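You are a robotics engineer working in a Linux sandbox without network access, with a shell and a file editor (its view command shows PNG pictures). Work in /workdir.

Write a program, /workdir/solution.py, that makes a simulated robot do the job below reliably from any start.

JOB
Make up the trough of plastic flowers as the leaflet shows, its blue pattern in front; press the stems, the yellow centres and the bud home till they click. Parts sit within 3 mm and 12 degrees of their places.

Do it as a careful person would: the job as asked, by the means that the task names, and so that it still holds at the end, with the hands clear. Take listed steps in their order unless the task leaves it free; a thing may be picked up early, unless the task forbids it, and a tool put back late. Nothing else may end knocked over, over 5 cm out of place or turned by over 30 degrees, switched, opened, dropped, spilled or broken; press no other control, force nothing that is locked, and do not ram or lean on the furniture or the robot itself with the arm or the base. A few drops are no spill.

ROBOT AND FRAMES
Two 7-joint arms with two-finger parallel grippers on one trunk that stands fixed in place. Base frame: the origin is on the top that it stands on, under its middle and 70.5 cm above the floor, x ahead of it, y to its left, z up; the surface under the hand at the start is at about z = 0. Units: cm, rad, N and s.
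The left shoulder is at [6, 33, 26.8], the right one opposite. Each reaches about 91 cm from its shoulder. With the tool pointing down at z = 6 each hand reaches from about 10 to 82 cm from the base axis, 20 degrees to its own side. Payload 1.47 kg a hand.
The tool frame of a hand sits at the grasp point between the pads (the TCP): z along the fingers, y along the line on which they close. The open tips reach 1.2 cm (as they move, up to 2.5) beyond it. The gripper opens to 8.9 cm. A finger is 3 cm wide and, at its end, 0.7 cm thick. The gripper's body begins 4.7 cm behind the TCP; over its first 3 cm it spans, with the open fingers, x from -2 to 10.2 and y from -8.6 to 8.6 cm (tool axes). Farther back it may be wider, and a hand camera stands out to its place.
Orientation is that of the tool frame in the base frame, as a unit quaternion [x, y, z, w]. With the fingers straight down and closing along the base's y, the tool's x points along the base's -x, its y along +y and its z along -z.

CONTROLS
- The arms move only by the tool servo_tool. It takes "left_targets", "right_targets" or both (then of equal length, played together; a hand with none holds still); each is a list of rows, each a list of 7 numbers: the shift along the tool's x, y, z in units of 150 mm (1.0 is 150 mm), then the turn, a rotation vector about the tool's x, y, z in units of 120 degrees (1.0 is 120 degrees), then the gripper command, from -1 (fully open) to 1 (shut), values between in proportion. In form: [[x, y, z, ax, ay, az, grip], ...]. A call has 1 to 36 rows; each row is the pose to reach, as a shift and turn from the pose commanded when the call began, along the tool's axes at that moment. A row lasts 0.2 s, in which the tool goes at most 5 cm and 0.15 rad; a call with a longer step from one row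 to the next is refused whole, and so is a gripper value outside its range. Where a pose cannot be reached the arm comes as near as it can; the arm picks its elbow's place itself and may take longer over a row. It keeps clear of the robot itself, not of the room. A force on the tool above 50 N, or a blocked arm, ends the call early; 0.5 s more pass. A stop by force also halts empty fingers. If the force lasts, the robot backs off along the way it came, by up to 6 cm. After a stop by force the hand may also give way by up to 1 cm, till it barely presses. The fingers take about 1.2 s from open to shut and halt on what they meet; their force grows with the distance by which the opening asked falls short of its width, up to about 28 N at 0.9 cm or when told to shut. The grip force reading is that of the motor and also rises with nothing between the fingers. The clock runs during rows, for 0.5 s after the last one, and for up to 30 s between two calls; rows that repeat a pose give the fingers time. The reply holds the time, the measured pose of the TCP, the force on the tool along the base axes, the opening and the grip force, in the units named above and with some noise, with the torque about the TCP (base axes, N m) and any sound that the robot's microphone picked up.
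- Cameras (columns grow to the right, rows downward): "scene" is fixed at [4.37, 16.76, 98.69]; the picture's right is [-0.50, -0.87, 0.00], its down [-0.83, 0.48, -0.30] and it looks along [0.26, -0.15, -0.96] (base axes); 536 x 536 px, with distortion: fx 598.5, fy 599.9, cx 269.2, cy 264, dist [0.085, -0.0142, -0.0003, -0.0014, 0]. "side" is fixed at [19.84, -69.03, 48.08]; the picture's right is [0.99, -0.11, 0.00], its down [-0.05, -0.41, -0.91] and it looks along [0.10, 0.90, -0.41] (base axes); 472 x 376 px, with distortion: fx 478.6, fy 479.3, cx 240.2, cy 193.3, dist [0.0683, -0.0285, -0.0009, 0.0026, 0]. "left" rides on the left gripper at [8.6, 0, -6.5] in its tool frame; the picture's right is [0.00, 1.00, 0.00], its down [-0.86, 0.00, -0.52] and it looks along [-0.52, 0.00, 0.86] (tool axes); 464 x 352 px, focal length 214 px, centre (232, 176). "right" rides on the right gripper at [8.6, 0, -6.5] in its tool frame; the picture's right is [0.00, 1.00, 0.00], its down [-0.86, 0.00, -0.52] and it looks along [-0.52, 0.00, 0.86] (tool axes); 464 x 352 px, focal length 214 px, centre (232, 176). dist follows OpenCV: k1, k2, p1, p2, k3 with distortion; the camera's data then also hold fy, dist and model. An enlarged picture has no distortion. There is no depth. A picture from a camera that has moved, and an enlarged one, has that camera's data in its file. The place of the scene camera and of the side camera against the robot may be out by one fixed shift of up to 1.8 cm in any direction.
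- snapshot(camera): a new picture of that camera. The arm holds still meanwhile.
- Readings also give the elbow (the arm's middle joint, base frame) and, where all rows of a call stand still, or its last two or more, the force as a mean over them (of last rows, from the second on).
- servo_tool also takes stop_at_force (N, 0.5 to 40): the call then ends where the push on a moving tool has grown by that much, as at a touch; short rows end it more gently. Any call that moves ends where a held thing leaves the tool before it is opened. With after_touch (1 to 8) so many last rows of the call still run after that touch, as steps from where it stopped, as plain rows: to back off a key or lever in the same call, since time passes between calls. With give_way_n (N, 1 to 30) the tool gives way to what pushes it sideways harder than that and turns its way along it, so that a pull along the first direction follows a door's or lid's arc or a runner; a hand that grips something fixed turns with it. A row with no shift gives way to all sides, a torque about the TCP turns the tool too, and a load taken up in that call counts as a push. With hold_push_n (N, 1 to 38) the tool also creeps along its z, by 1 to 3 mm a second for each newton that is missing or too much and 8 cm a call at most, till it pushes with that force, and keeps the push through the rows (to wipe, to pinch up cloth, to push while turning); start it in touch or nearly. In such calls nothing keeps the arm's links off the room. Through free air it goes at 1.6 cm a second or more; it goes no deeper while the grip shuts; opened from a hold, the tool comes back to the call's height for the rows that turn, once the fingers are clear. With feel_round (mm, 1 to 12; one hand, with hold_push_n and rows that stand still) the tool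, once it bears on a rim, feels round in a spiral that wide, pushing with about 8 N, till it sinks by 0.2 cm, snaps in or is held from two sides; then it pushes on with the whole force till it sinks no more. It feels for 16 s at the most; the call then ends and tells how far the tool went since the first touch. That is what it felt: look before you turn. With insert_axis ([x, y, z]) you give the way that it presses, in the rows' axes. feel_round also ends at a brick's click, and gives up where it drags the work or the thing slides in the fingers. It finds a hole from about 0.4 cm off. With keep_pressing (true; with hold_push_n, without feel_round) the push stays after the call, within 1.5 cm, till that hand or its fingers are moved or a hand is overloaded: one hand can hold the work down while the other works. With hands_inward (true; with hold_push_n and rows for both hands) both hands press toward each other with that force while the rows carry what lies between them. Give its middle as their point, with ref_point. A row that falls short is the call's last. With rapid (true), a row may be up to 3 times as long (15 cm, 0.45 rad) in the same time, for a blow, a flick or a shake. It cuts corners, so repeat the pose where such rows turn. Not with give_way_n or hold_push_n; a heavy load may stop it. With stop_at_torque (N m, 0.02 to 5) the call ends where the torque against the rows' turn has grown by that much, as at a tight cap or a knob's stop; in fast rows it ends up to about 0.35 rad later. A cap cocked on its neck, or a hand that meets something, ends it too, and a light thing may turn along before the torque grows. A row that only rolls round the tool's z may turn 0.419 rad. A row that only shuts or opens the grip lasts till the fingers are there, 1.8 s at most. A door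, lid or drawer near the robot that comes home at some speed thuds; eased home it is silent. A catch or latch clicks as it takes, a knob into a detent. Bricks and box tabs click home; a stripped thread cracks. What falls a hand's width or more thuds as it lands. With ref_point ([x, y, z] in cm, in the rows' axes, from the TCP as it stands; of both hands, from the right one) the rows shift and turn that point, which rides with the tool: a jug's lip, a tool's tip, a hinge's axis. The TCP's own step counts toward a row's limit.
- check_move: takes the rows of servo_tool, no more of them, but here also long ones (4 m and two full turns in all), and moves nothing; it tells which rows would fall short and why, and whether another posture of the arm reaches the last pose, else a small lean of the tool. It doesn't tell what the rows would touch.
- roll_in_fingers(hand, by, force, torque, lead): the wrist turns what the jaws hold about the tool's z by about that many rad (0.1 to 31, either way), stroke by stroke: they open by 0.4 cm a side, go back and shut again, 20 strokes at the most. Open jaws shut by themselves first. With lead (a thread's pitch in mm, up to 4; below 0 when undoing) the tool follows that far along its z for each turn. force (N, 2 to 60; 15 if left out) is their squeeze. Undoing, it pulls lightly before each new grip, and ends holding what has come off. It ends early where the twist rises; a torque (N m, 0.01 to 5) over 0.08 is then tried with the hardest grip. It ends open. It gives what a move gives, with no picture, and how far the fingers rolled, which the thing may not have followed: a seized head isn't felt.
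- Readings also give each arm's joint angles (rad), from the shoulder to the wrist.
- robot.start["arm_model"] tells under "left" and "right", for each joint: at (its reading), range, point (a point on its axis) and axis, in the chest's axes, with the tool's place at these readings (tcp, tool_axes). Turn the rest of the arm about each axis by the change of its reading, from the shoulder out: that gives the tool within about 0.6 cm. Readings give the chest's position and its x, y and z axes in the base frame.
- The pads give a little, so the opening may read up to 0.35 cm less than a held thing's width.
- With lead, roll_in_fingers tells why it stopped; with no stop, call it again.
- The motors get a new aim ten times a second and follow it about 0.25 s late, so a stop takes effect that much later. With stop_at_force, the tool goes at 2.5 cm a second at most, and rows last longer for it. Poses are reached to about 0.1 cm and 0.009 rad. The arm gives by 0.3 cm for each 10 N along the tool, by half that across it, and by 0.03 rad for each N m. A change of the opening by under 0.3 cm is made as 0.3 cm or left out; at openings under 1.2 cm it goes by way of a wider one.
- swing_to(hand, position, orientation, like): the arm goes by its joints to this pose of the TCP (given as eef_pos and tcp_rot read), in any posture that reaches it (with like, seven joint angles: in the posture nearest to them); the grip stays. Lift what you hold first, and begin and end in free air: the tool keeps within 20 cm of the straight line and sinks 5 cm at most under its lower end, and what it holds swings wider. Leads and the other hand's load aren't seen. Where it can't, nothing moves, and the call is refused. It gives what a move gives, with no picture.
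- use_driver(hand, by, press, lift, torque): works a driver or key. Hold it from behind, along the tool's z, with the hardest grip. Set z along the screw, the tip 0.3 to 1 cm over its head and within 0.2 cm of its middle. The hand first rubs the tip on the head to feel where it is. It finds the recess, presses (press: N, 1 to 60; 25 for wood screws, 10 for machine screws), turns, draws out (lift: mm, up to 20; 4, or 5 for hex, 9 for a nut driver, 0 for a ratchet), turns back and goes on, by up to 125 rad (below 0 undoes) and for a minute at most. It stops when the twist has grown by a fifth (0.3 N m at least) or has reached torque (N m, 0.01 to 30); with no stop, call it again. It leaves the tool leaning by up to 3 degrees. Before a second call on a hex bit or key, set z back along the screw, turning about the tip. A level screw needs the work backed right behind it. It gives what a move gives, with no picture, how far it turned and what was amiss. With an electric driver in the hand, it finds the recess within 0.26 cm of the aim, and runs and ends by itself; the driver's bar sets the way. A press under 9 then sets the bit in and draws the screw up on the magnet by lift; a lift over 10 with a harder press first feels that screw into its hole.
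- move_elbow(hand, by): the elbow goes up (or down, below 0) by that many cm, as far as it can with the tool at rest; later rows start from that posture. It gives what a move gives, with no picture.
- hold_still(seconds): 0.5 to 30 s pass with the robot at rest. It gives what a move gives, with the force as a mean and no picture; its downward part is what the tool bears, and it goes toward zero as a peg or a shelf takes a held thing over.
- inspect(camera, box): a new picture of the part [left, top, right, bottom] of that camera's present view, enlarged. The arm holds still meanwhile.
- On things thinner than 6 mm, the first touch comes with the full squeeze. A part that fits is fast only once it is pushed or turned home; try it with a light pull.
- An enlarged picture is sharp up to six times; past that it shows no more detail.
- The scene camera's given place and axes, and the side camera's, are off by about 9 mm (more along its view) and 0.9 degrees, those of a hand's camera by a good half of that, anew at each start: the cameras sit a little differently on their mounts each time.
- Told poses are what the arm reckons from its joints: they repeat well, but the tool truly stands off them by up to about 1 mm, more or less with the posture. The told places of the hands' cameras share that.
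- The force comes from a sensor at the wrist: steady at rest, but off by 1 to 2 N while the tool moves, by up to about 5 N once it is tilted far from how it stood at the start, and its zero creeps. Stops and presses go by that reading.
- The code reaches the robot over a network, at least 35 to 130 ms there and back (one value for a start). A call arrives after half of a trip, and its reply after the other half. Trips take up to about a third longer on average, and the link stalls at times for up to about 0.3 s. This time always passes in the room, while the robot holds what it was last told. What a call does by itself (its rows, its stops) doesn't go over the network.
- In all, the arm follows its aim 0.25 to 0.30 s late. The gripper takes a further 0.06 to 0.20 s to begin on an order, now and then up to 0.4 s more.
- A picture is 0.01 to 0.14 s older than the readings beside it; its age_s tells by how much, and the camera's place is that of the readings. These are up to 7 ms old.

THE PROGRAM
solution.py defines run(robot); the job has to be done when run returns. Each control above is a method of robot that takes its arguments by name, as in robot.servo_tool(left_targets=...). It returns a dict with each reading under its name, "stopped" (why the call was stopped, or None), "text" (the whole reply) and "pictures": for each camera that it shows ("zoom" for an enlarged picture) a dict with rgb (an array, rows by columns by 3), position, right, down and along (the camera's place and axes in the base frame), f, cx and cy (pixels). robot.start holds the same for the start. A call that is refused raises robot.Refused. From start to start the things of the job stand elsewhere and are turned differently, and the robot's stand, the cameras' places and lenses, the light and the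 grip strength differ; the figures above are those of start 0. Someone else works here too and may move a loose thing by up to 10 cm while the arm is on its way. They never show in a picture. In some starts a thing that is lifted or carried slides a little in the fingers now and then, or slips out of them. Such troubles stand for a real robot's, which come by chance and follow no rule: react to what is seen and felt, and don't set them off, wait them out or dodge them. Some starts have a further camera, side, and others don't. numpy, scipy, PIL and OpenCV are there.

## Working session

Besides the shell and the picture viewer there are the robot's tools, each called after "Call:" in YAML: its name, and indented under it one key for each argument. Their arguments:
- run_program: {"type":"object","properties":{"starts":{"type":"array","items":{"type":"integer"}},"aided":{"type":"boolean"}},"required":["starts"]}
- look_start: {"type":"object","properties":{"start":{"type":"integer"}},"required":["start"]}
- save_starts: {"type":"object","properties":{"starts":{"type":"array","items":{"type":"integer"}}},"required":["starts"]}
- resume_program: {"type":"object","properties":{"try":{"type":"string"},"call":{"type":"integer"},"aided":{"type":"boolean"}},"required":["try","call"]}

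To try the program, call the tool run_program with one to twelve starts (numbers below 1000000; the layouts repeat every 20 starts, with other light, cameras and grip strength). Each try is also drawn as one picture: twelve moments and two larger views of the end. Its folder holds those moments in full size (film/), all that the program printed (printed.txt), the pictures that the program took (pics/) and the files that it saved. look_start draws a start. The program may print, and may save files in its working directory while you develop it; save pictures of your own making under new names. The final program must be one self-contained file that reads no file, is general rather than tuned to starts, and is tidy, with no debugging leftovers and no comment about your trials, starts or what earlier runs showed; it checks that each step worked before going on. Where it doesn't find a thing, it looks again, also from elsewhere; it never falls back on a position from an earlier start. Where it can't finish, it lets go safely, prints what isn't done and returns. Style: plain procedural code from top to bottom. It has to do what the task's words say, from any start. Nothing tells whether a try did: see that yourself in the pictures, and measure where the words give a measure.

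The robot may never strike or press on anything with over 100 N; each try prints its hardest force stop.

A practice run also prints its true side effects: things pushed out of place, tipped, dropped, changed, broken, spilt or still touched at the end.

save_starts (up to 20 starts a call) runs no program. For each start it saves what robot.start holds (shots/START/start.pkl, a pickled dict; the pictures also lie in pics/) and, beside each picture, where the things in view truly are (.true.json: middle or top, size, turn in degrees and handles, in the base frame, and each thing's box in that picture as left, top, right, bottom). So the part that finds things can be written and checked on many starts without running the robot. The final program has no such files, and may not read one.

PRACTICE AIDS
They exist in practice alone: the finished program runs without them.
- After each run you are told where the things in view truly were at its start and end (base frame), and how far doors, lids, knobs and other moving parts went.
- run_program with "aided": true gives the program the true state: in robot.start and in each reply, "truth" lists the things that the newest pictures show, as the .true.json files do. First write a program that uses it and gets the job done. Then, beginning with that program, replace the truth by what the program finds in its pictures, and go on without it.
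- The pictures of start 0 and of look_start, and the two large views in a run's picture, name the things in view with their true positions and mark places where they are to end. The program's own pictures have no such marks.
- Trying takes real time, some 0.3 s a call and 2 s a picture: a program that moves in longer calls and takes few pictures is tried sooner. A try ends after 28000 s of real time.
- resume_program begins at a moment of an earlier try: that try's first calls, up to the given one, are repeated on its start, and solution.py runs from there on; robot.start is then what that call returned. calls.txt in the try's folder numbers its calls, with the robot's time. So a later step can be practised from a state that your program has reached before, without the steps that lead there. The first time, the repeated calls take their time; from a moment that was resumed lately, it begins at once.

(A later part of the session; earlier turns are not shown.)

Call:
run_program:
  starts: [60,61,62,63,64,65,66,67,68,69,70,71]
  aided: true

```text
start 60: the program ran to its end; ended at 2153 s after 1357 calls; force stops 0; side effects: none; picture: runs/030_start60/film.png
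truly, at the start (base frame, cm): white flower trough middle [30.5, 8.0, 4.2], turned -90.0 degrees; leaf pair middle [26.8, 32.0, 1.7], turned -34.0 degrees; green calyx middle [17.7, 18.4, 0.6], turned -109.0 degrees; large red petal cup middle [19.7, -15.1, 2.0], turned 63.0 degrees; small red petal cup middle [17.5, -5.8, 1.1], turned -162.0 degrees; leaf pair middle [33.5, 30.5, 1.7], turned -90.0 degrees; green calyx middle [38.6, 14.6, 1.4], turned 44.0 degrees; large pink petal cup middle [33.5, -14.8, 2.0], turned -90.0 degrees; small pink petal cup middle [36.1, -8.1, 1.8], turned -5.0 degrees; leaf pair middle [42.5, 30.5, 1.7], turned -90.0 degrees; green calyx middle [44.1, 20.6, 1.4], turned -63.0 degrees; large orange petal cup middle [43.4, -17.5, 2.0], turned 9.0 degrees; small orange petal cup middle [44.3, -4.6, 1.8], turned 23.0 degrees; short green stem middle [44.0, 10.5, 6.7], turned 0.0 degrees; yellow flower centre middle [16.3, 27.9, 0.8], turned -163.0 degrees; long green stem middle [44.0, 5.5, 9.7], turned 0.0 degrees
truly, at the end (base frame, cm): white flower trough middle [30.5, 8.0, 4.2], turned -90.0 degrees; leaf pair middle [30.5, 0.5, 9.4], turned -31.0 degrees; green calyx middle [30.5, 8.1, 19.3], turned -92.0 degrees; large red petal cup middle [30.5, 15.6, 15.1], turned 28.0 degrees; small red petal cup middle [30.5, 15.5, 15.5], turned -18.0 degrees; leaf pair middle [30.5, 8.1, 9.4], turned -31.0 degrees; green calyx middle [30.5, 15.5, 13.3], turned -89.0 degrees; large pink petal cup middle [30.4, 8.0, 21.1], turned 31.0 degrees; small pink petal cup middle [30.4, 8.1, 21.5], turned -92.0 degrees; leaf pair middle [30.6, 15.6, 9.4], turned -29.0 degrees; green calyx middle [30.5, 0.6, 16.3], turned -17.0 degrees; large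 orange petal cup middle [30.6, 0.6, 18.1], turned 150.0 degrees; small orange petal cup middle [30.6, 0.6, 18.5], turned 124.0 degrees; short green stem middle [30.5, 15.5, 10.4], turned 152.0 degrees; yellow flower centre middle [30.5, 0.5, 19.2], turned -134.0 degrees; long green stem middle [30.5, 8.0, 13.4], turned -63.0 degrees
green short: the yellow centre is not where it was

start 61: the program ran to its end; ended at 2963 s after 1775 calls; force stops 0; side effects: none; picture: runs/030_start61/film.png
truly, at the start (base frame, cm): white flower trough middle [30.5, 18.0, 4.2], turned -90.0 degrees; leaf pair middle [23.2, 41.5, 1.7], turned 87.0 degrees; green calyx middle [29.0, 35.6, 1.4], turned -172.0 degrees; large red petal cup middle [19.1, -7.0, 2.0], turned 88.0 degrees; small red petal cup middle [17.5, 6.2, 1.1], turned 43.0 degrees; leaf pair middle [33.5, 40.5, 1.7], turned -90.0 degrees; green calyx middle [38.6, 30.3, 1.4], turned -101.0 degrees; large pink petal cup middle [30.5, -5.4, 2.0], turned -4.0 degrees; small pink petal cup middle [39.2, 13.2, 1.8], turned 83.0 degrees; leaf pair middle [42.5, 40.5, 1.7], turned -90.0 degrees; green calyx middle [44.5, 33.0, 1.4], turned -90.0 degrees; large orange petal cup middle [42.5, -4.8, 2.0], turned -90.0 degrees; small orange petal cup middle [44.5, 2.8, 1.8], turned -90.0 degrees; short green stem middle [44.0, 20.5, 6.7], turned 0.0 degrees; yellow flower centre middle [16.8, 36.7, 0.8], turned -177.0 degrees; long green stem middle [44.0, 15.5, 9.7], turned 0.0 degrees
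truly, at the end (base frame, cm): white flower trough middle [30.5, 18.0, 4.2], turned -90.0 degrees; leaf pair middle [30.6, 18.0, 9.4], turned 156.0 degrees; green calyx middle [30.6, 18.0, 19.3], turned -163.0 degrees; large red petal cup middle [30.6, 25.5, 15.1], turned -93.0 degrees; small red petal cup middle [30.6, 25.5, 15.5], turned 121.0 degrees; leaf pair middle [30.5, 25.5, 9.4], turned -30.0 degrees; green calyx middle [30.5, 25.5, 13.3], turned 123.0 degrees; large pink petal cup middle [30.6, 18.0, 21.1], turned 148.0 degrees; small pink petal cup middle [30.6, 18.0, 21.5], turned 52.0 degrees; leaf pair middle [30.5, 10.5, 9.4], turned -30.0 degrees; green calyx middle [30.5, 10.5, 16.3], turned -90.0 degrees; large orange petal cup middle [30.5, 10.5, 18.1], turned 149.0 degrees; small orange petal cup middle [30.5, 10.5, 18.5], turned -168.0 degrees; short green stem middle [30.5, 25.5, 10.4], turned 147.0 degrees; yellow flower centre middle [49.0, 27.8, 1.2], turned 114.0 degrees; long green stem middle [30.5, 18.0, 13.4], turned -98.0 degrees
green short: the yellow centre is not in the fingers
yellow centre: the yellow centre is not in the fingers
yellow centre: no yellow centre is in sight and within reach
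yellow centre: no yellow centre is in sight and within reach
yellow centre: no yellow centre is in sight and within reach
yellow centre: no yellow centre is in sight and within reach
yellow centre: no yellow centre is in sight and within reach
yellow centre: no yellow centre is in sight and within reach
green bud: the part does not go on
Not done: the yellow centre of hole 2.

start 62: the program ran to its end; ended at 2237 s after 1505 calls; force stops 0; side effects: none; picture: runs/030_start62/film.png
truly, at the start (base frame, cm): white flower trough middle [30.5, 18.0, 4.2], turned -90.0 degrees; leaf pair middle [18.1, 39.7, 0.9], turned -178.0 degrees; green calyx middle [18.2, 29.9, 0.6], turned 165.0 degrees; large red petal cup middle [24.5, -4.8, 2.0], turned -90.0 degrees; small red petal cup middle [19.2, 5.5, 1.8], turned -123.0 degrees; leaf pair middle [33.5, 40.5, 1.7], turned -90.0 degrees; green calyx middle [39.5, 27.5, 1.4], turned 81.0 degrees; large pink petal cup middle [33.5, -4.8, 2.0], turned -90.0 degrees; small pink petal cup middle [34.2, 2.5, 1.8], turned 11.0 degrees; leaf pair middle [42.5, 40.5, 1.7], turned -90.0 degrees; green calyx middle [44.4, 30.0, 1.4], turned -5.0 degrees; large orange petal cup middle [42.5, -4.8, 2.0], turned -90.0 degrees; small orange petal cup middle [44.5, 2.8, 1.8], turned -90.0 degrees; short green stem middle [44.0, 20.5, 6.7], turned 0.0 degrees; yellow flower centre middle [23.3, 10.7, 1.6], turned -134.0 degrees; long green stem middle [44.0, 15.5, 9.7], turned 0.0 degrees
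truly, at the end (base frame, cm): white flower trough middle [30.5, 18.0, 4.2], turned -90.0 degrees; leaf pair middle [30.5, 18.0, 9.4], turned 150.0 degrees; green calyx middle [30.5, 18.0, 19.3], turned 125.0 degrees; large red petal cup middle [30.5, 25.5, 15.1], turned -88.0 degrees; small red petal cup middle [30.5, 25.5, 15.5], turned -93.0 degrees; leaf pair middle [30.6, 25.5, 9.4], turned -29.0 degrees; green calyx middle [30.5, 25.5, 13.3], turned 127.0 degrees; large pink petal cup middle [30.5, 18.0, 21.1], turned -151.0 degrees; small pink petal cup middle [30.4, 18.0, 21.5], turned -22.0 degrees; leaf pair middle [30.5, 10.5, 9.4], turned -32.0 degrees; green calyx middle [30.5, 10.5, 16.3], turned -13.0 degrees; large orange petal cup middle [30.5, 10.5, 18.1], turned 152.0 degrees; small orange petal cup middle [30.5, 10.5, 18.5], turned 48.0 degrees; short green stem middle [30.5, 25.5, 10.4], turned -97.0 degrees; yellow flower centre middle [30.5, 25.5, 16.2], turned 109.0 degrees; long green stem middle [30.5, 18.0, 13.4], turned 153.0 degrees
green short: the yellow centre is not in the fingers

start 63: the program ran to its end; ended at 2750 s after 1753 calls; force stops 0; side effects: none; picture: runs/030_start63/film.png
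truly, at the start (base frame, cm): white flower trough middle [30.5, 13.0, 4.2], turned -90.0 degrees; leaf pair middle [25.6, 37.8, 1.7], turned -4.0 degrees; green calyx middle [26.5, 28.0, 1.4], turned -90.0 degrees; large red petal cup middle [17.5, -9.5, 1.3], turned 40.0 degrees; small red petal cup middle [21.6, 2.1, 1.8], turned -70.0 degrees; leaf pair middle [33.5, 35.5, 1.7], turned -90.0 degrees; green calyx middle [39.1, 22.1, 1.4], turned 100.0 degrees; large pink petal cup middle [35.3, -9.9, 2.0], turned -93.0 degrees; small pink petal cup middle [35.5, -2.2, 1.8], turned -90.0 degrees; leaf pair middle [42.5, 35.5, 1.7], turned -90.0 degrees; green calyx middle [44.5, 28.0, 1.4], turned -90.0 degrees; large orange petal cup middle [42.5, -9.8, 2.0], turned -90.0 degrees; small orange petal cup middle [44.5, -2.2, 1.8], turned -90.0 degrees; short green stem middle [44.0, 15.5, 6.7], turned 0.0 degrees; yellow flower centre middle [26.6, 32.3, 1.6], turned -134.0 degrees; long green stem middle [44.0, 10.5, 9.7], turned 0.0 degrees
truly, at the end (base frame, cm): white flower trough middle [30.5, 13.0, 4.2], turned -90.0 degrees; leaf pair middle [30.5, 13.1, 9.4], turned -24.0 degrees; green calyx middle [30.5, 20.5, 13.3], turned -90.0 degrees; large red petal cup middle [30.5, 20.4, 15.1], turned 88.0 degrees; small red petal cup middle [30.5, 20.5, 15.5], turned 125.0 degrees; leaf pair middle [30.6, 5.5, 9.4], turned 145.0 degrees; green calyx middle [30.5, 5.5, 16.3], turned -16.0 degrees; large pink petal cup middle [30.5, 13.0, 21.1], turned -151.0 degrees; small pink petal cup middle [30.5, 12.9, 21.5], turned -92.0 degrees; leaf pair middle [30.5, 20.5, 9.4], turned 150.0 degrees; green calyx middle [30.5, 13.0, 19.3], turned -164.0 degrees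; large orange petal cup middle [30.5, 5.6, 18.1], turned 151.0 degrees; small orange petal cup middle [30.5, 5.5, 18.5], turned -18.0 degrees; short green stem middle [30.5, 20.5, 10.4], turned 150.0 degrees; yellow flower centre middle [30.5, 13.0, 22.2], turned 0.0 degrees; long green stem middle [30.5, 13.0, 13.4], turned 158.0 degrees
green leaf: the green leaf is not where it was
green bud: the green bud is not where it was
green bud: the part does not go on
green bud: the part does not go on
green bud: the part does not go on

start 64: the program ran to its end; ended at 3270 s after 1862 calls; force stops 0; side effects: none; picture: runs/030_start64/film.png
truly, at the start (base frame, cm): white flower trough middle [25.5, 23.0, 4.2], turned -90.0 degrees; leaf pair middle [19.5, 45.5, 1.7], turned -90.0 degrees; green calyx middle [15.9, 30.6, 1.4], turned 174.0 degrees; large red petal cup middle [14.9, 0.6, 2.0], turned 5.0 degrees; small red petal cup middle [23.6, 7.6, 1.8], turned -130.0 degrees; leaf pair middle [28.5, 45.5, 1.7], turned -90.0 degrees; green calyx middle [33.2, 43.9, 1.4], turned 87.0 degrees; large pink petal cup middle [28.5, 0.2, 2.0], turned -90.0 degrees; small pink petal cup middle [33.9, 8.5, 1.8], turned -76.0 degrees; leaf pair middle [37.5, 45.5, 1.7], turned -90.0 degrees; green calyx middle [39.5, 38.0, 1.4], turned -90.0 degrees; large orange petal cup middle [37.5, 0.2, 2.0], turned -90.0 degrees; small orange petal cup middle [39.5, 7.8, 1.8], turned -90.0 degrees; short green stem middle [39.0, 25.5, 6.7], turned 0.0 degrees; yellow flower centre middle [16.8, 35.8, 1.6], turned -124.0 degrees; long green stem middle [39.0, 20.5, 9.7], turned 0.0 degrees
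truly, at the end (base frame, cm): white flower trough middle [25.5, 23.0, 4.2], turned -90.0 degrees; leaf pair middle [25.5, 23.0, 9.4], turned 154.0 degrees; green calyx middle [15.9, 30.6, 1.4], turned 174.0 degrees; large red petal cup middle [25.6, 30.5, 15.1], turned 29.0 degrees; small red petal cup middle [25.6, 30.5, 15.5], turned -20.0 degrees; leaf pair middle [25.5, 15.5, 9.4], turned -31.0 degrees; green calyx middle [25.6, 15.5, 16.3], turned 126.0 degrees; large pink petal cup middle [29.0, 3.0, 2.0], turned -83.0 degrees; small pink petal cup middle [34.5, 9.2, 1.8], turned -61.0 degrees; leaf pair middle [25.5, 30.5, 9.4], turned -30.0 degrees; green calyx middle [25.6, 30.5, 13.3], turned -17.0 degrees; large orange petal cup middle [25.6, 15.4, 18.1], turned -90.0 degrees; small orange petal cup middle [25.6, 15.5, 18.5], turned 125.0 degrees; short green stem middle [25.5, 30.5, 10.4], turned -107.0 degrees; yellow flower centre middle [25.5, 15.5, 19.2], turned 89.0 degrees; long green stem middle [25.5, 23.0, 13.4], turned -93.0 degrees
green short: there is no free way for the left arm
green short: there is no free way for the left arm
green short: there is no free way for the left arm
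green medium: there is no free way for the left arm
green medium: the fingers met something on their way to the centre
green medium: the fingers met something on their way to the centre
green long: the yellow centre is not in the fingers
green calyx: no green calyx is in sight and within reach
green calyx: no green calyx is in sight and within reach
green calyx: no green calyx is in sight and within reach
green calyx: no green calyx is in sight and within reach
green calyx: no green calyx is in sight and within reach
green calyx: no green calyx is in sight and within reach
green calyx: no green calyx is in sight and within reach
red large: the top of the stem was not found
Not done: the green calyx of hole 2.
Not done: the pink large of hole 2.
Not done: the pink small of hole 2.
Not done: the yellow centre of hole 2.

start 65: the program ran to its end; ended at 2534 s after 1495 calls; force stops 0; side effects: none; picture: runs/030_start65/film.png
truly, at the start (base frame, cm): white flower trough middle [25.5, 8.0, 4.2], turned -90.0 degrees; leaf pair middle [19.5, 30.5, 1.7], turned -90.0 degrees; green calyx middle [16.3, 17.1, 1.4], turned -73.0 degrees; large red petal cup middle [19.7, -16.3, 2.0], turned -69.0 degrees; small red petal cup middle [24.5, -7.7, 1.8], turned 77.0 degrees; leaf pair middle [28.5, 30.5, 1.7], turned -90.0 degrees; green calyx middle [32.9, -1.0, 1.4], turned 104.0 degrees; large pink petal cup middle [28.5, -14.8, 2.0], turned -90.0 degrees; small pink petal cup middle [30.5, -7.2, 1.8], turned -90.0 degrees; leaf pair middle [37.5, 30.5, 1.7], turned -90.0 degrees; green calyx middle [39.5, 23.0, 1.4], turned -90.0 degrees; large orange petal cup middle [37.5, -14.8, 2.0], turned -90.0 degrees; small orange petal cup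 middle [39.5, -7.2, 1.8], turned -90.0 degrees; short green stem middle [39.0, 10.5, 6.7], turned 0.0 degrees; yellow flower centre middle [22.7, 21.9, 1.6], turned -145.0 degrees; long green stem middle [39.0, 5.5, 9.7], turned 0.0 degrees
truly, at the end (base frame, cm): white flower trough middle [25.5, 8.0, 4.2], turned -90.0 degrees; leaf pair middle [25.5, 8.0, 9.4], turned -30.0 degrees; green calyx middle [25.5, 0.5, 16.3], turned -164.0 degrees; large red petal cup middle [25.5, 15.5, 15.1], turned -30.0 degrees; small red petal cup middle [25.5, 15.5, 15.5], turned -167.0 degrees; leaf pair middle [25.5, 0.4, 9.4], turned -30.0 degrees; green calyx middle [25.5, 8.0, 19.3], turned 123.0 degrees; large pink petal cup middle [25.6, 8.0, 21.1], turned 28.0 degrees; small pink petal cup middle [25.5, 8.0, 21.5], turned -21.0 degrees; leaf pair middle [25.5, 15.6, 9.4], turned -30.0 degrees; green calyx middle [25.5, 15.5, 13.3], turned -90.0 degrees; large orange petal cup middle [25.6, 0.5, 18.1], turned 29.0 degrees; small orange petal cup middle [25.5, 0.5, 18.5], turned -18.0 degrees; short green stem middle [25.5, 15.5, 10.4], turned 150.0 degrees; yellow flower centre middle [25.5, 15.5, 16.2], turned -73.0 degrees; long green stem middle [25.5, 8.0, 13.4], turned 2.0 degrees
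green calyx: the fingers met something on their way to the calyx
yellow centre: no yellow centre is in sight and within reach
yellow centre: no yellow centre is in sight and within reach
yellow centre: no yellow centre is in sight and within reach
yellow centre: no yellow centre is in sight and within reach
yellow centre: no yellow centre is in sight and within reach
yellow centre: no yellow centre is in sight and within reach
yellow centre: no yellow centre is in sight and within reach
Not done: the yellow centre of hole 2.

start 66: the program ran to its end; ended at 2380 s after 1549 calls; force stops 0; side effects: none; picture: runs/030_start66/film.png
truly, at the start (base frame, cm): white flower trough middle [30.5, 18.0, 4.2], turned -90.0 degrees; leaf pair middle [21.0, 41.6, 1.7], turned 83.0 degrees; green calyx middle [26.5, 33.0, 1.4], turned -90.0 degrees; large red petal cup middle [20.0, -6.8, 2.0], turned -77.0 degrees; small red petal cup middle [21.3, 19.7, 1.8], turned 151.0 degrees; leaf pair middle [33.5, 40.5, 1.7], turned -90.0 degrees; green calyx middle [39.2, 28.9, 1.4], turned 26.0 degrees; large pink petal cup middle [33.5, -4.8, 2.0], turned -90.0 degrees; small pink petal cup middle [33.0, 3.1, 1.8], turned -94.0 degrees; leaf pair middle [42.5, 40.5, 1.7], turned -90.0 degrees; green calyx middle [44.5, 33.0, 1.4], turned -90.0 degrees; large orange petal cup middle [42.5, -4.8, 2.0], turned -90.0 degrees; small orange petal cup middle [44.5, 2.8, 1.8], turned -90.0 degrees; short green stem middle [44.0, 20.5, 6.7], turned 0.0 degrees; yellow flower centre middle [26.5, 38.1, 1.6], turned 169.0 degrees; long green stem middle [44.0, 15.5, 9.7], turned 0.0 degrees
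truly, at the end (base frame, cm): white flower trough middle [30.5, 18.0, 4.2], turned -90.0 degrees; leaf pair middle [30.5, 18.0, 9.4], turned -31.0 degrees; green calyx middle [30.6, 18.0, 19.3], turned -94.0 degrees; large red petal cup middle [30.4, 25.5, 15.1], turned 90.0 degrees; small red petal cup middle [30.5, 25.5, 15.5], turned 52.0 degrees; leaf pair middle [30.5, 25.5, 9.4], turned -32.0 degrees; green calyx middle [30.5, 25.5, 13.3], turned -90.0 degrees; large pink petal cup middle [30.6, 18.0, 21.1], turned -149.0 degrees; small pink petal cup middle [30.5, 18.0, 21.5], turned -20.0 degrees; leaf pair middle [30.5, 10.5, 9.4], turned -30.0 degrees; green calyx middle [30.5, 10.6, 16.3], turned -94.0 degrees; large orange petal cup middle [8.7, 8.5, 1.2], turned 81.0 degrees; small orange petal cup middle [30.5, 10.6, 17.9], turned -165.0 degrees; short green stem middle [30.5, 25.5, 10.4], turned 156.0 degrees; yellow flower centre middle [30.5, 25.5, 16.2], turned -128.0 degrees; long green stem middle [30.5, 18.0, 13.4], turned 140.0 degrees
green calyx: the green calyx is not where it was
orange small: the orange small is not in its place
orange small: the orange small is not where it was
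The orange small of hole 3 may not sit as it should, and no hand can get at it.

start 67: the program ran to its end; ended at 2595 s after 1642 calls; force stops 0; side effects: none; picture: runs/030_start67/film.png
truly, at the start (base frame, cm): white flower trough middle [30.5, 13.0, 4.2], turned -90.0 degrees; leaf pair middle [24.5, 35.5, 1.7], turned -90.0 degrees; green calyx middle [17.8, 23.6, 0.6], turned -107.0 degrees; large red petal cup middle [24.5, -9.8, 2.0], turned -90.0 degrees; small red petal cup middle [23.8, -1.2, 1.8], turned -85.0 degrees; leaf pair middle [33.5, 35.5, 1.7], turned -90.0 degrees; green calyx middle [37.8, 29.7, 1.4], turned -6.0 degrees; large pink petal cup middle [33.5, -9.8, 2.0], turned -90.0 degrees; small pink petal cup middle [35.5, -2.2, 1.8], turned -90.0 degrees; leaf pair middle [42.5, 35.5, 1.7], turned -90.0 degrees; green calyx middle [44.5, 28.0, 1.4], turned -90.0 degrees; large orange petal cup middle [42.5, -9.8, 2.0], turned -90.0 degrees; small orange petal cup middle [44.5, -2.2, 1.8], turned -90.0 degrees; short green stem middle [44.0, 15.5, 6.7], turned 0.0 degrees; yellow flower centre middle [27.9, 31.9, 1.6], turned -133.0 degrees; long green stem middle [44.0, 10.5, 9.7], turned 0.0 degrees
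truly, at the end (base frame, cm): white flower trough middle [30.6, 13.0, 4.2], turned -90.0 degrees; leaf pair middle [30.6, 20.5, 9.4], turned 149.0 degrees; green calyx middle [30.5, 13.0, 19.3], turned -90.0 degrees; large red petal cup middle [30.6, 20.5, 15.1], turned 90.0 degrees; small red petal cup middle [30.6, 20.6, 15.5], turned 52.0 degrees; leaf pair middle [30.5, 13.0, 9.4], turned 151.0 degrees; green calyx middle [30.5, 5.5, 16.3], turned 48.0 degrees; large pink petal cup middle [30.5, 12.9, 21.1], turned 28.0 degrees; small pink petal cup middle [30.6, 12.9, 21.5], turned -165.0 degrees; leaf pair middle [39.7, 3.1, 1.8], turned -136.0 degrees; green calyx middle [30.6, 20.5, 13.3], turned -94.0 degrees; large orange petal cup middle [30.6, 5.5, 18.1], turned 150.0 degrees; small orange petal cup middle [30.6, 5.5, 18.5], turned -167.0 degrees; short green stem middle [30.6, 20.5, 10.4], turned -18.0 degrees; yellow flower centre middle [30.6, 13.0, 22.2], turned -13.0 degrees; long green stem middle [30.6, 13.0, 13.4], turned 150.0 degrees
green calyx: the green calyx is not in the fingers
green bud: the part does not go on
green bud: the part does not go on

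start 68: the program ran to its end; ended at 2241 s after 1484 calls; force stops 0; side effects: none; picture: runs/030_start68/film.png
truly, at the start (base frame, cm): white flower trough middle [30.5, 13.0, 4.2], turned -90.0 degrees; leaf pair middle [27.0, 35.3, 1.7], turned 9.0 degrees; green calyx middle [17.7, 17.4, 0.6], turned -71.0 degrees; large red petal cup middle [24.5, -9.8, 2.0], turned -90.0 degrees; small red petal cup middle [21.2, 0.9, 1.8], turned 167.0 degrees; leaf pair middle [33.5, 35.5, 1.7], turned -90.0 degrees; green calyx middle [39.0, 17.2, 1.4], turned -137.0 degrees; large pink petal cup middle [33.5, -9.8, 2.0], turned -90.0 degrees; small pink petal cup middle [35.5, -2.2, 1.8], turned -90.0 degrees; leaf pair middle [42.5, 35.5, 1.7], turned -90.0 degrees; green calyx middle [45.6, 25.4, 1.4], turned 71.0 degrees; large orange petal cup middle [42.5, -9.8, 2.0], turned -90.0 degrees; small orange petal cup middle [44.5, -2.2, 1.8], turned -90.0 degrees; short green stem middle [44.0, 15.5, 6.7], turned 0.0 degrees; yellow flower centre middle [23.9, 7.7, 1.6], turned 95.0 degrees; long green stem middle [44.0, 10.5, 9.7], turned 0.0 degrees
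truly, at the end (base frame, cm): white flower trough middle [30.5, 13.0, 4.2], turned -90.0 degrees; leaf pair middle [30.5, 13.0, 9.4], turned -29.0 degrees; green calyx middle [30.6, 13.0, 19.3], turned -88.0 degrees; large red petal cup middle [30.5, 20.6, 15.1], turned -90.0 degrees; small red petal cup middle [30.5, 20.6, 15.5], turned -89.0 degrees; leaf pair middle [30.5, 5.5, 9.4], turned -30.0 degrees; green calyx middle [30.5, 20.6, 13.3], turned -90.0 degrees; large pink petal cup middle [30.5, 13.1, 21.1], turned 150.0 degrees; small pink petal cup middle [30.5, 13.1, 21.5], turned -18.0 degrees; leaf pair middle [30.6, 20.6, 9.4], turned 149.0 degrees; green calyx middle [30.6, 5.5, 16.3], turned -18.0 degrees; large orange petal cup middle [30.6, 5.5, 18.1], turned 29.0 degrees; small orange petal cup middle [30.6, 5.5, 18.5], turned 52.0 degrees; short green stem middle [30.5, 20.5, 10.4], turned 151.0 degrees; yellow flower centre middle [30.5, 20.5, 16.2], turned 55.0 degrees; long green stem middle [30.5, 13.0, 13.4], turned 154.0 degrees
green bud: the green bud is not where it was

start 69: the program ran to its end; ended at 3611 s after 2113 calls; force stops 0; side effects: none; picture: runs/030_start69/film.png
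truly, at the start (base frame, cm): white flower trough middle [30.5, 8.0, 4.2], turned -90.0 degrees; leaf pair middle [24.5, 30.5, 1.7], turned -90.0 degrees; green calyx middle [18.1, 5.5, 0.9], turned 120.0 degrees; large red petal cup middle [18.0, -16.1, 1.5], turned 36.0 degrees; small red petal cup middle [18.3, -4.0, 1.5], turned -65.0 degrees; leaf pair middle [33.5, 30.5, 1.7], turned -90.0 degrees; green calyx middle [39.6, 2.0, 1.4], turned 56.0 degrees; large pink petal cup middle [33.5, -14.8, 2.0], turned -90.0 degrees; small pink petal cup middle [35.5, -7.2, 1.8], turned -90.0 degrees; leaf pair middle [42.5, 30.5, 1.7], turned -90.0 degrees; green calyx middle [44.5, 23.0, 1.4], turned -90.0 degrees; large orange petal cup middle [42.5, -14.8, 2.0], turned -90.0 degrees; small orange petal cup middle [44.5, -5.6, 1.8], turned -13.0 degrees; short green stem middle [44.0, 10.5, 6.7], turned 0.0 degrees; yellow flower centre middle [25.4, 24.5, 1.6], turned 122.0 degrees; long green stem middle [44.0, 5.5, 9.7], turned 0.0 degrees
truly, at the end (base frame, cm): white flower trough middle [30.5, 8.0, 4.2], turned -90.0 degrees; leaf pair middle [30.5, 0.5, 9.4], turned -28.0 degrees; green calyx middle [30.5, 0.5, 16.3], turned -30.0 degrees; large red petal cup middle [30.6, 15.5, 15.1], turned 15.0 degrees; small red petal cup middle [30.6, 15.5, 15.5], turned -95.0 degrees; leaf pair middle [30.5, 8.0, 9.4], turned -23.0 degrees; green calyx middle [35.6, -7.2, 2.3], turned -15.0 degrees; large pink petal cup middle [33.5, -14.8, 2.0], turned -90.0 degrees; small pink petal cup middle [35.5, -7.2, 1.8], turned -90.0 degrees; leaf pair middle [30.5, 15.4, 9.4], turned 149.0 degrees; green calyx middle [30.5, 15.5, 13.3], turned -93.0 degrees; large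 orange petal cup middle [30.5, 0.5, 18.1], turned 149.0 degrees; small orange petal cup middle [30.5, 0.5, 18.5], turned 51.0 degrees; short green stem middle [30.5, 15.5, 10.4], turned 134.0 degrees; yellow flower centre middle [30.5, 0.5, 19.2], turned -169.0 degrees; long green stem middle [30.5, 8.0, 13.4], turned -80.0 degrees
green short: the green calyx is not in the fingers
green leaf: the green leaf is not in the fingers
green calyx: no green calyx is in sight and within reach
green calyx: no green calyx is in sight and within reach
green calyx: no green calyx is in sight and within reach
green calyx: the left hand cannot get over the bench
green calyx: no green calyx is in sight and within reach
green calyx: no green calyx is in sight and within reach
green calyx: the left hand cannot get over the bench
yellow centre: the yellow centre is not in the fingers
green bud: the part does not go on
green bud: the part does not go on
green bud: the part does not go on
green bud: the green bud is not in the fingers as it should be
green bud: the green bud is not in the fingers as it should be
green bud: the green bud is not in the fingers as it should be
green bud: the part does not go on
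Not done: the green calyx of hole 2.
Not done: the pink large of hole 2.
Not done: the pink small of hole 2.
Not done: the yellow centre of hole 2.
Not done: the green bud of hole 4.

start 70: the program ran to its end; ended at 3471 s after 2107 calls; force stops 0; side effects: none; picture: runs/030_start70/film.png
truly, at the start (base frame, cm): white flower trough middle [30.5, 13.0, 4.2], turned -90.0 degrees; leaf pair middle [24.5, 35.5, 1.7], turned -90.0 degrees; green calyx middle [26.5, 28.0, 1.4], turned -90.0 degrees; large red petal cup middle [24.5, -9.8, 2.0], turned -90.0 degrees; small red petal cup middle [31.2, -2.8, 1.8], turned -47.0 degrees; leaf pair middle [17.7, 36.2, 0.9], turned -29.0 degrees; green calyx middle [39.9, 10.1, 1.4], turned 124.0 degrees; large pink petal cup middle [33.5, -9.8, 2.0], turned -90.0 degrees; small pink petal cup middle [38.9, -1.7, 1.8], turned -168.0 degrees; leaf pair middle [42.5, 35.5, 1.7], turned -90.0 degrees; green calyx middle [44.5, 28.0, 1.4], turned -90.0 degrees; large orange petal cup middle [42.5, -9.8, 2.0], turned -90.0 degrees; small orange petal cup middle [44.5, -2.2, 1.8], turned -90.0 degrees; short green stem middle [44.0, 15.5, 6.7], turned 0.0 degrees; yellow flower centre middle [18.0, 11.9, 0.8], turned 92.0 degrees; long green stem middle [44.0, 10.5, 9.7], turned 0.0 degrees
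truly, at the end (base frame, cm): white flower trough middle [30.8, 13.1, 4.2], turned -90.0 degrees; leaf pair middle [30.8, 20.6, 9.4], turned 151.0 degrees; green calyx middle [30.8, 20.6, 13.3], turned -95.0 degrees; large red petal cup middle [30.7, 20.6, 15.1], turned 88.0 degrees; small red petal cup middle [30.7, 20.6, 15.5], turned -92.0 degrees; leaf pair middle [30.8, 13.1, 9.4], turned -29.0 degrees; green calyx middle [30.8, 13.0, 19.3], turned 153.0 degrees; large pink petal cup middle [30.8, 13.1, 21.1], turned -98.0 degrees; small pink petal cup middle [30.8, 13.1, 21.5], turned -111.0 degrees; leaf pair middle [30.8, 5.6, 9.4], turned -31.0 degrees; green calyx middle [30.8, 5.6, 16.3], turned -84.0 degrees; large orange petal cup middle [30.8, 5.6, 18.1], turned -85.0 degrees; small orange petal cup middle [30.8, 5.5, 18.5], turned 132.0 degrees; short green stem middle [30.8, 20.6, 10.4], turned 160.0 degrees; yellow flower centre middle [30.7, 13.1, 22.3], turned 4.0 degrees; long green stem middle [30.8, 13.1, 13.4], turned 150.0 degrees
green bud: the part does not go on
green bud: the part does not go on
green bud: the part does not go on
green bud: the part does not go on
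green bud: the part does not go on
green bud: the part does not go on
green bud: the green bud is not in the fingers as it should be
Not done: the green bud of hole 4.

start 71: the program ran to its end; ended at 2080 s after 1369 calls; force stops 0; side effects: none; picture: runs/030_start71/film.png
truly, at the start (base frame, cm): white flower trough middle [30.5, 8.0, 4.2], turned -90.0 degrees; leaf pair middle [24.5, 30.5, 1.7], turned -90.0 degrees; green calyx middle [29.2, 23.4, 1.4], turned -120.0 degrees; large red petal cup middle [24.5, -14.8, 2.0], turned -90.0 degrees; small red petal cup middle [20.8, 18.2, 1.8], turned 77.0 degrees; leaf pair middle [33.5, 30.5, 1.7], turned -90.0 degrees; green calyx middle [40.0, 6.9, 1.4], turned -93.0 degrees; large pink petal cup middle [33.5, -14.8, 2.0], turned -90.0 degrees; small pink petal cup middle [35.5, -7.2, 1.8], turned -90.0 degrees; leaf pair middle [41.4, 31.1, 1.7], turned 90.0 degrees; green calyx middle [46.0, 30.1, 1.4], turned -66.0 degrees; large orange petal cup middle [41.9, -17.4, 2.0], turned -86.0 degrees; small orange petal cup middle [45.0, -5.0, 1.8], turned 55.0 degrees; short green stem middle [44.0, 10.5, 6.7], turned 0.0 degrees; yellow flower centre middle [20.1, -6.9, 1.6], turned -100.0 degrees; long green stem middle [44.0, 5.5, 9.7], turned 0.0 degrees
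truly, at the end (base frame, cm): white flower trough middle [30.5, 8.0, 4.2], turned -90.0 degrees; leaf pair middle [30.5, 0.5, 9.4], turned -34.0 degrees; green calyx middle [30.5, 15.5, 13.3], turned -97.0 degrees; large red petal cup middle [30.4, 15.5, 15.1], turned 88.0 degrees; small red petal cup middle [30.5, 15.6, 15.5], turned -21.0 degrees; leaf pair middle [30.4, 8.0, 9.4], turned -30.0 degrees; green calyx middle [30.5, 8.0, 19.3], turned -91.0 degrees; large pink petal cup middle [30.6, 8.1, 21.1], turned -150.0 degrees; small pink petal cup middle [30.5, 8.0, 21.5], turned -20.0 degrees; leaf pair middle [30.5, 15.5, 9.4], turned -31.0 degrees; green calyx middle [30.5, 0.5, 16.3], turned -21.0 degrees; large orange petal cup middle [30.5, 0.4, 18.1], turned 24.0 degrees; small orange petal cup middle [30.5, 0.5, 18.5], turned 120.0 degrees; short green stem middle [30.5, 15.5, 10.4], turned 157.0 degrees; yellow flower centre middle [30.5, 8.0, 22.2], turned 51.0 degrees; long green stem middle [30.5, 8.0, 13.4], turned -84.0 degrees
green bud: the part does not go on
```

```bash
cd /workdir && cat > dev/tr.py <<'EOF'
import sys,glob,re
# tr.py run [before] : troubles with context
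for d in sorted(glob.glob(f'/workdir/runs/{sys.argv[1]}_start*')):
    L=open(d+'/notes.txt').read().split('\n');n=int(sys.argv[2]) if len(sys.argv)>2 else 0
    print('==',d[-3:],L[-2][:60]);last=None
    for k,l in enumerate(L):
        if re.search('TROUBLE|REFUSED|TEXT|CHECK|thud|Error|crack',l):
            t=l.split(' ',1)[-1][:40]
            if t!=last:
                for m in L[max(k-n,0):k]: print('      ',m[:150])
                print(l[:200])
            last=t
EOF
python dev/tr.py 030; ls runs/030_start60 | grep -v "^n_"; du -sh runs; df -h /workdir | tail -1
```

```text
== t60 2153 END swings 50
143 TROUBLE the yellow centre is not where it was
1174 TEXT stopped in row 12 (right hand): the held thing left the tool; the commanded pose is now the measured one ['stopped in row 12 (right hand): the held thing left the tool; the commanded pose is
== t61 2963 END swings 101
249 TROUBLE the yellow centre is not in the fingers
2174 TEXT stopped in row 10 (left hand): the held thing left the tool; the commanded pose is now the measured one ['stopped in row 10 (left hand): the held thing left the tool; the commanded pose is n
2174 ['heard: thud']
2174 TROUBLE the yellow centre is not in the fingers
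2274 TROUBLE no yellow centre is in sight and within reach
2887 TROUBLE the part does not go on
== t62 2237 END swings 104
490 TROUBLE the yellow centre is not in the fingers
495 ['heard: thud']
1271 TEXT stopped in row 10 (left hand): the arm was blocked (forearm on something outside); the commanded pose is now the measured one ['the left forearm leant on something, up to 55 N', 'stopped in 
== t63 2750 END swings 69
798 TROUBLE the green leaf is not where it was
2044 TROUBLE the green bud is not where it was
2210 TROUBLE the part does not go on
== t64 3270 END swings 137
141 TEXT None ["left hand out of reach, approached as far as the arm can: row 5 (row 5: the arm would meet the robot's body; short by 1.6 cm and 0.035 rad)"]
143 TROUBLE there is no free way for the left arm
174 TEXT None ["left hand out of reach, approached as far as the arm can: row 1 (row 1: the arm would meet the robot's body; short by 1.7 cm and 0.035 rad)"]
176 TROUBLE there is no free way for the left arm
329 TEXT None ["left hand out of reach, approached as far as the arm can: row 14 (row 14: the arm would meet the robot's body; short by 1.2 cm and 0.035 rad)"]
330 TROUBLE there is no free way for the left arm
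595 TEXT None ["left hand out of reach, approached as far as the arm can: row 1 (row 1: the arm would meet the robot's body; short by 1.4 cm and 0.052 rad)"]
597 TROUBLE there is no free way for the left arm
654 TEXT stopped in row 4 (left hand): the arm was blocked (forearm on something outside); the commanded pose is now the measured one ['the left forearm leant on something, up to 43 N', 'stopped in ro
654 TROUBLE the fingers met something on their way to the centre
655 TEXT None ['the left forearm leant on something, up to 8 N']
799 TEXT stopped in row 5 (left hand): the arm was blocked (forearm on something outside); the commanded pose is now the measured one ['the left forearm leant on something, up to 57 N', 'stopped in ro
799 TROUBLE the fingers met something on their way to the centre
1479 TROUBLE the yellow centre is not in the fingers
2047 TROUBLE no green calyx is in sight and within reach
2705 TROUBLE the top of the stem was not found
== t65 2534 END swings 74
1227 TROUBLE the fingers met something on their way to the calyx
1970 TROUBLE no yellow centre is in sight and within reach
== t66 2380 END swings 77
1141 TROUBLE the green calyx is not where it was
1656 TROUBLE the orange small is not in its place
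1667 ['heard: thud, thud']
1753 TROUBLE the orange small is not where it was
== t67 2595 END swings 109
1048 TEXT stopped in row 12 (left hand): the held thing left the tool; the commanded pose is now the measured one ['stopped in row 12 (left hand): the held thing left the tool; the commanded pose is n
1114 TROUBLE the green calyx is not in the fingers
1127 ['heard: thud']
1309 CHECK right hand would fall short: row 2 (row 2: the arm would meet the robot's body; short by 2.4 cm and 0.0 rad; no clear posture reaches the last pose from here; it does with the tool turned b
1379 CHECK left hand would fall short: row 2 (row 2: the arm would meet the robot's body; short by 2.2 cm and 0.0 rad; no clear posture reaches the last pose from here; it does with the tool turned by
2329 TROUBLE the part does not go on
== t68 2240 END swings 43
2049 TROUBLE the green bud is not where it was
== t69 3611 END swings 96
163 TEXT stopped in row 6 (left hand): the held thing left the tool; the commanded pose is now the measured one ['stopped in row 6 (left hand): the held thing left the tool; the commanded pose is now 
163 ['heard: thud']
163 TROUBLE the green calyx is not in the fingers
1010 TROUBLE the green leaf is not in the fingers
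1446 TROUBLE no green calyx is in sight and within reach
1593 TROUBLE the left hand cannot get over the bench
1646 TROUBLE no green calyx is in sight and within reach
1820 TROUBLE the left hand cannot get over the bench
2356 TEXT stopped in row 10 (right hand): the held thing left the tool; the commanded pose is now the measured one ['stopped in row 10 (right hand): the held thing left the tool; the commanded pose is
2356 ['heard: thud']
2356 TROUBLE the yellow centre is not in the fingers
2829 TROUBLE the part does not go on
3145 TEXT None ['the left upper arm leant on something, up to 15 N']
3188 TROUBLE the green bud is not in the fingers as it should be
3581 TROUBLE the part does not go on
3591 ['heard: thud, thud']
== t70 3471 END swings 87
1151 TEXT None ["left hand out of reach, approached as far as the arm can: row 2 (row 2: the arm would meet the robot's body; short by 1.0 cm and 0.0 rad)"]
2494 TROUBLE the part does not go on
3448 TROUBLE the green bud is not in the fingers as it should be
3466 ['heard: thud']
== t71 2080 END swings 50
2011 TROUBLE the part does not go on
calls.txt
film
film.png
log.pkl
notes.txt
pics
printed.txt
solution.py
2.1G	runs
/dev/vda        252G  3.8G   78G   5% /
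```

View /workdir/runs/030_start60/film.png

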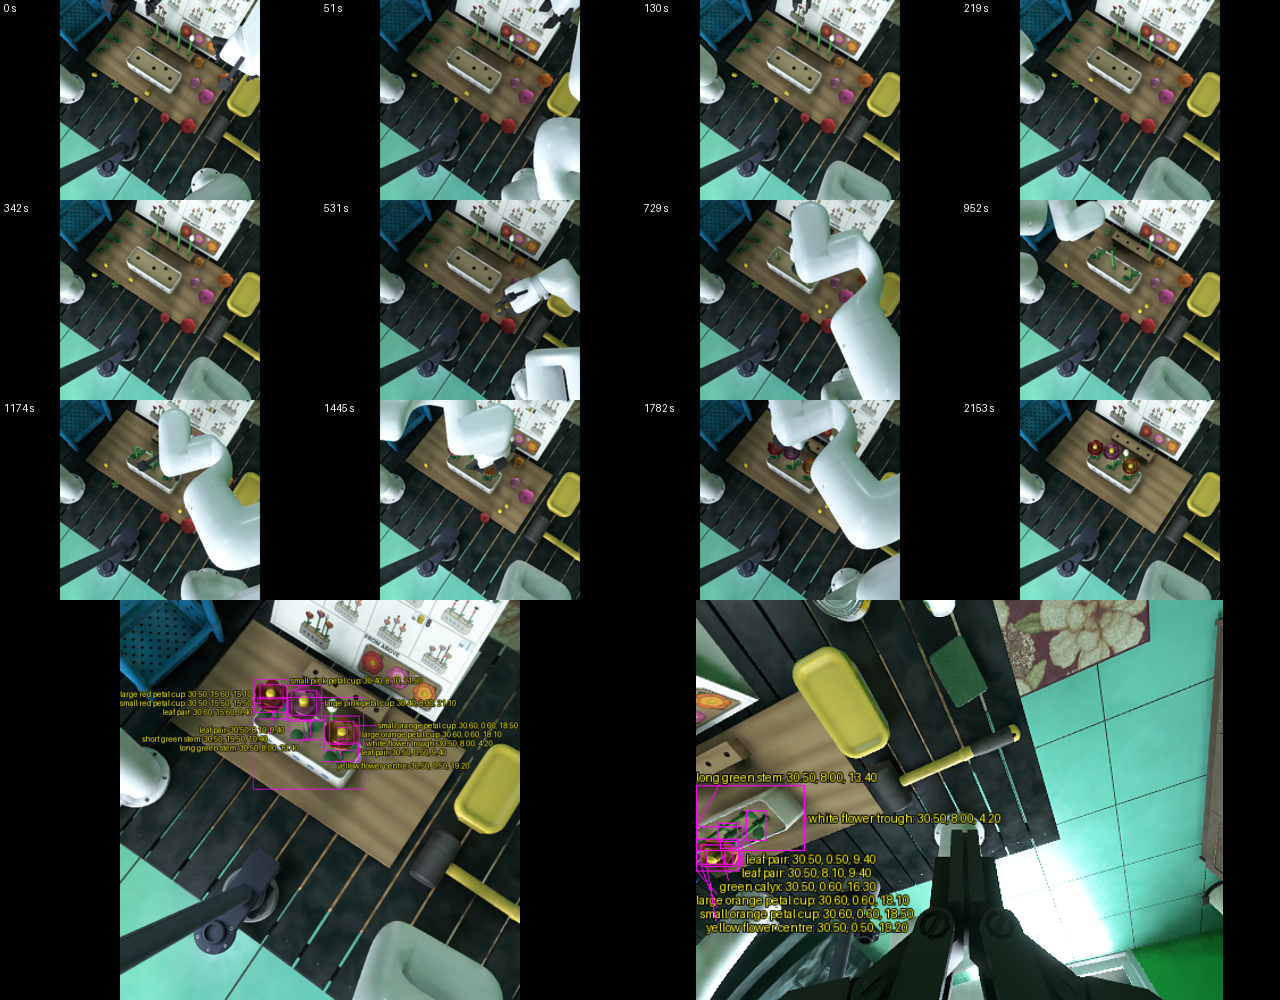

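```bash
cd /workdir && for d in runs/030_*; do echo $d $(stat -c %y $d/solution.py | cut -c12-19) $(stat -c %y $d/film.png | cut -c12-19) $(ls $d/pics | wc -l); done; ls -la --time-style=full-iso runs/030_start60/ | head -12; head -5 runs/030_start60/calls.txt | cut -c1-200; tail -3 runs/030_start60/calls.txt | cut -c1-200
```

```text
runs/030_start60 09:07:32 00:00:00 424
runs/030_start61 09:07:34 00:00:00 542
runs/030_start62 09:07:14 00:00:00 446
runs/030_start63 09:07:13 00:00:00 532
runs/030_start64 09:07:14 00:00:00 552
runs/030_start65 09:06:57 00:00:00 472
runs/030_start66 09:07:33 00:00:00 484
runs/030_start67 09:06:57 00:00:00 466
runs/030_start68 09:06:56 00:00:00 464
runs/030_start69 09:07:11 00:00:00 642
runs/030_start70 09:07:28 00:00:00 592
runs/030_start71 09:06:57 00:00:00 416
total 25792
drwxr-xr-x  4 agent agent    12288 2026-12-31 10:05:37.625146798 +0000 .
drwxr-xr-x 62 agent agent     4096 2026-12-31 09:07:34.088999869 +0000 ..
-rw-r--r--  1 agent agent    31401 1970-01-01 00:00:00.000000000 +0000 calls.txt
drwxr-xr-x  2 agent agent     4096 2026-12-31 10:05:37.245146782 +0000 film
-rw-r--r--  1 agent agent  1433692 1970-01-01 00:00:00.000000000 +0000 film.png
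-rw-r--r--  1 agent agent 17764136 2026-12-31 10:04:38.765144316 +0000 log.pkl
-rw-r--r--  1 agent agent    22589 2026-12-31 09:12:50.175811767 +0000 n_0143.3_examine-centre_0.jpg
-rw-r--r--  1 agent agent    22634 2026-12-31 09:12:50.176210267 +0000 n_0143.3_examine-centre_1.jpg
-rw-r--r--  1 agent agent    28647 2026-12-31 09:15:08.440661531 +0000 n_0266.3_examine-centre_0.jpg
-rw-r--r--  1 agent agent    31769 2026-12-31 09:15:08.441088102 +0000 n_0266.3_examine-centre_1.jpg
-rw-r--r--  1 agent agent    32299 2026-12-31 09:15:23.275411832 +0000 n_0277.2_grasp-centre_0.jpg
1 2.8 s servo_tool
2 4.2 s servo_tool
3 6.9 s servo_tool
4 8.1 s swing_to
5 10.7 s servo_tool
1355 2146.6 s servo_tool
1356 2148.2 s servo_tool
1357 2152.9 s servo_tool
```

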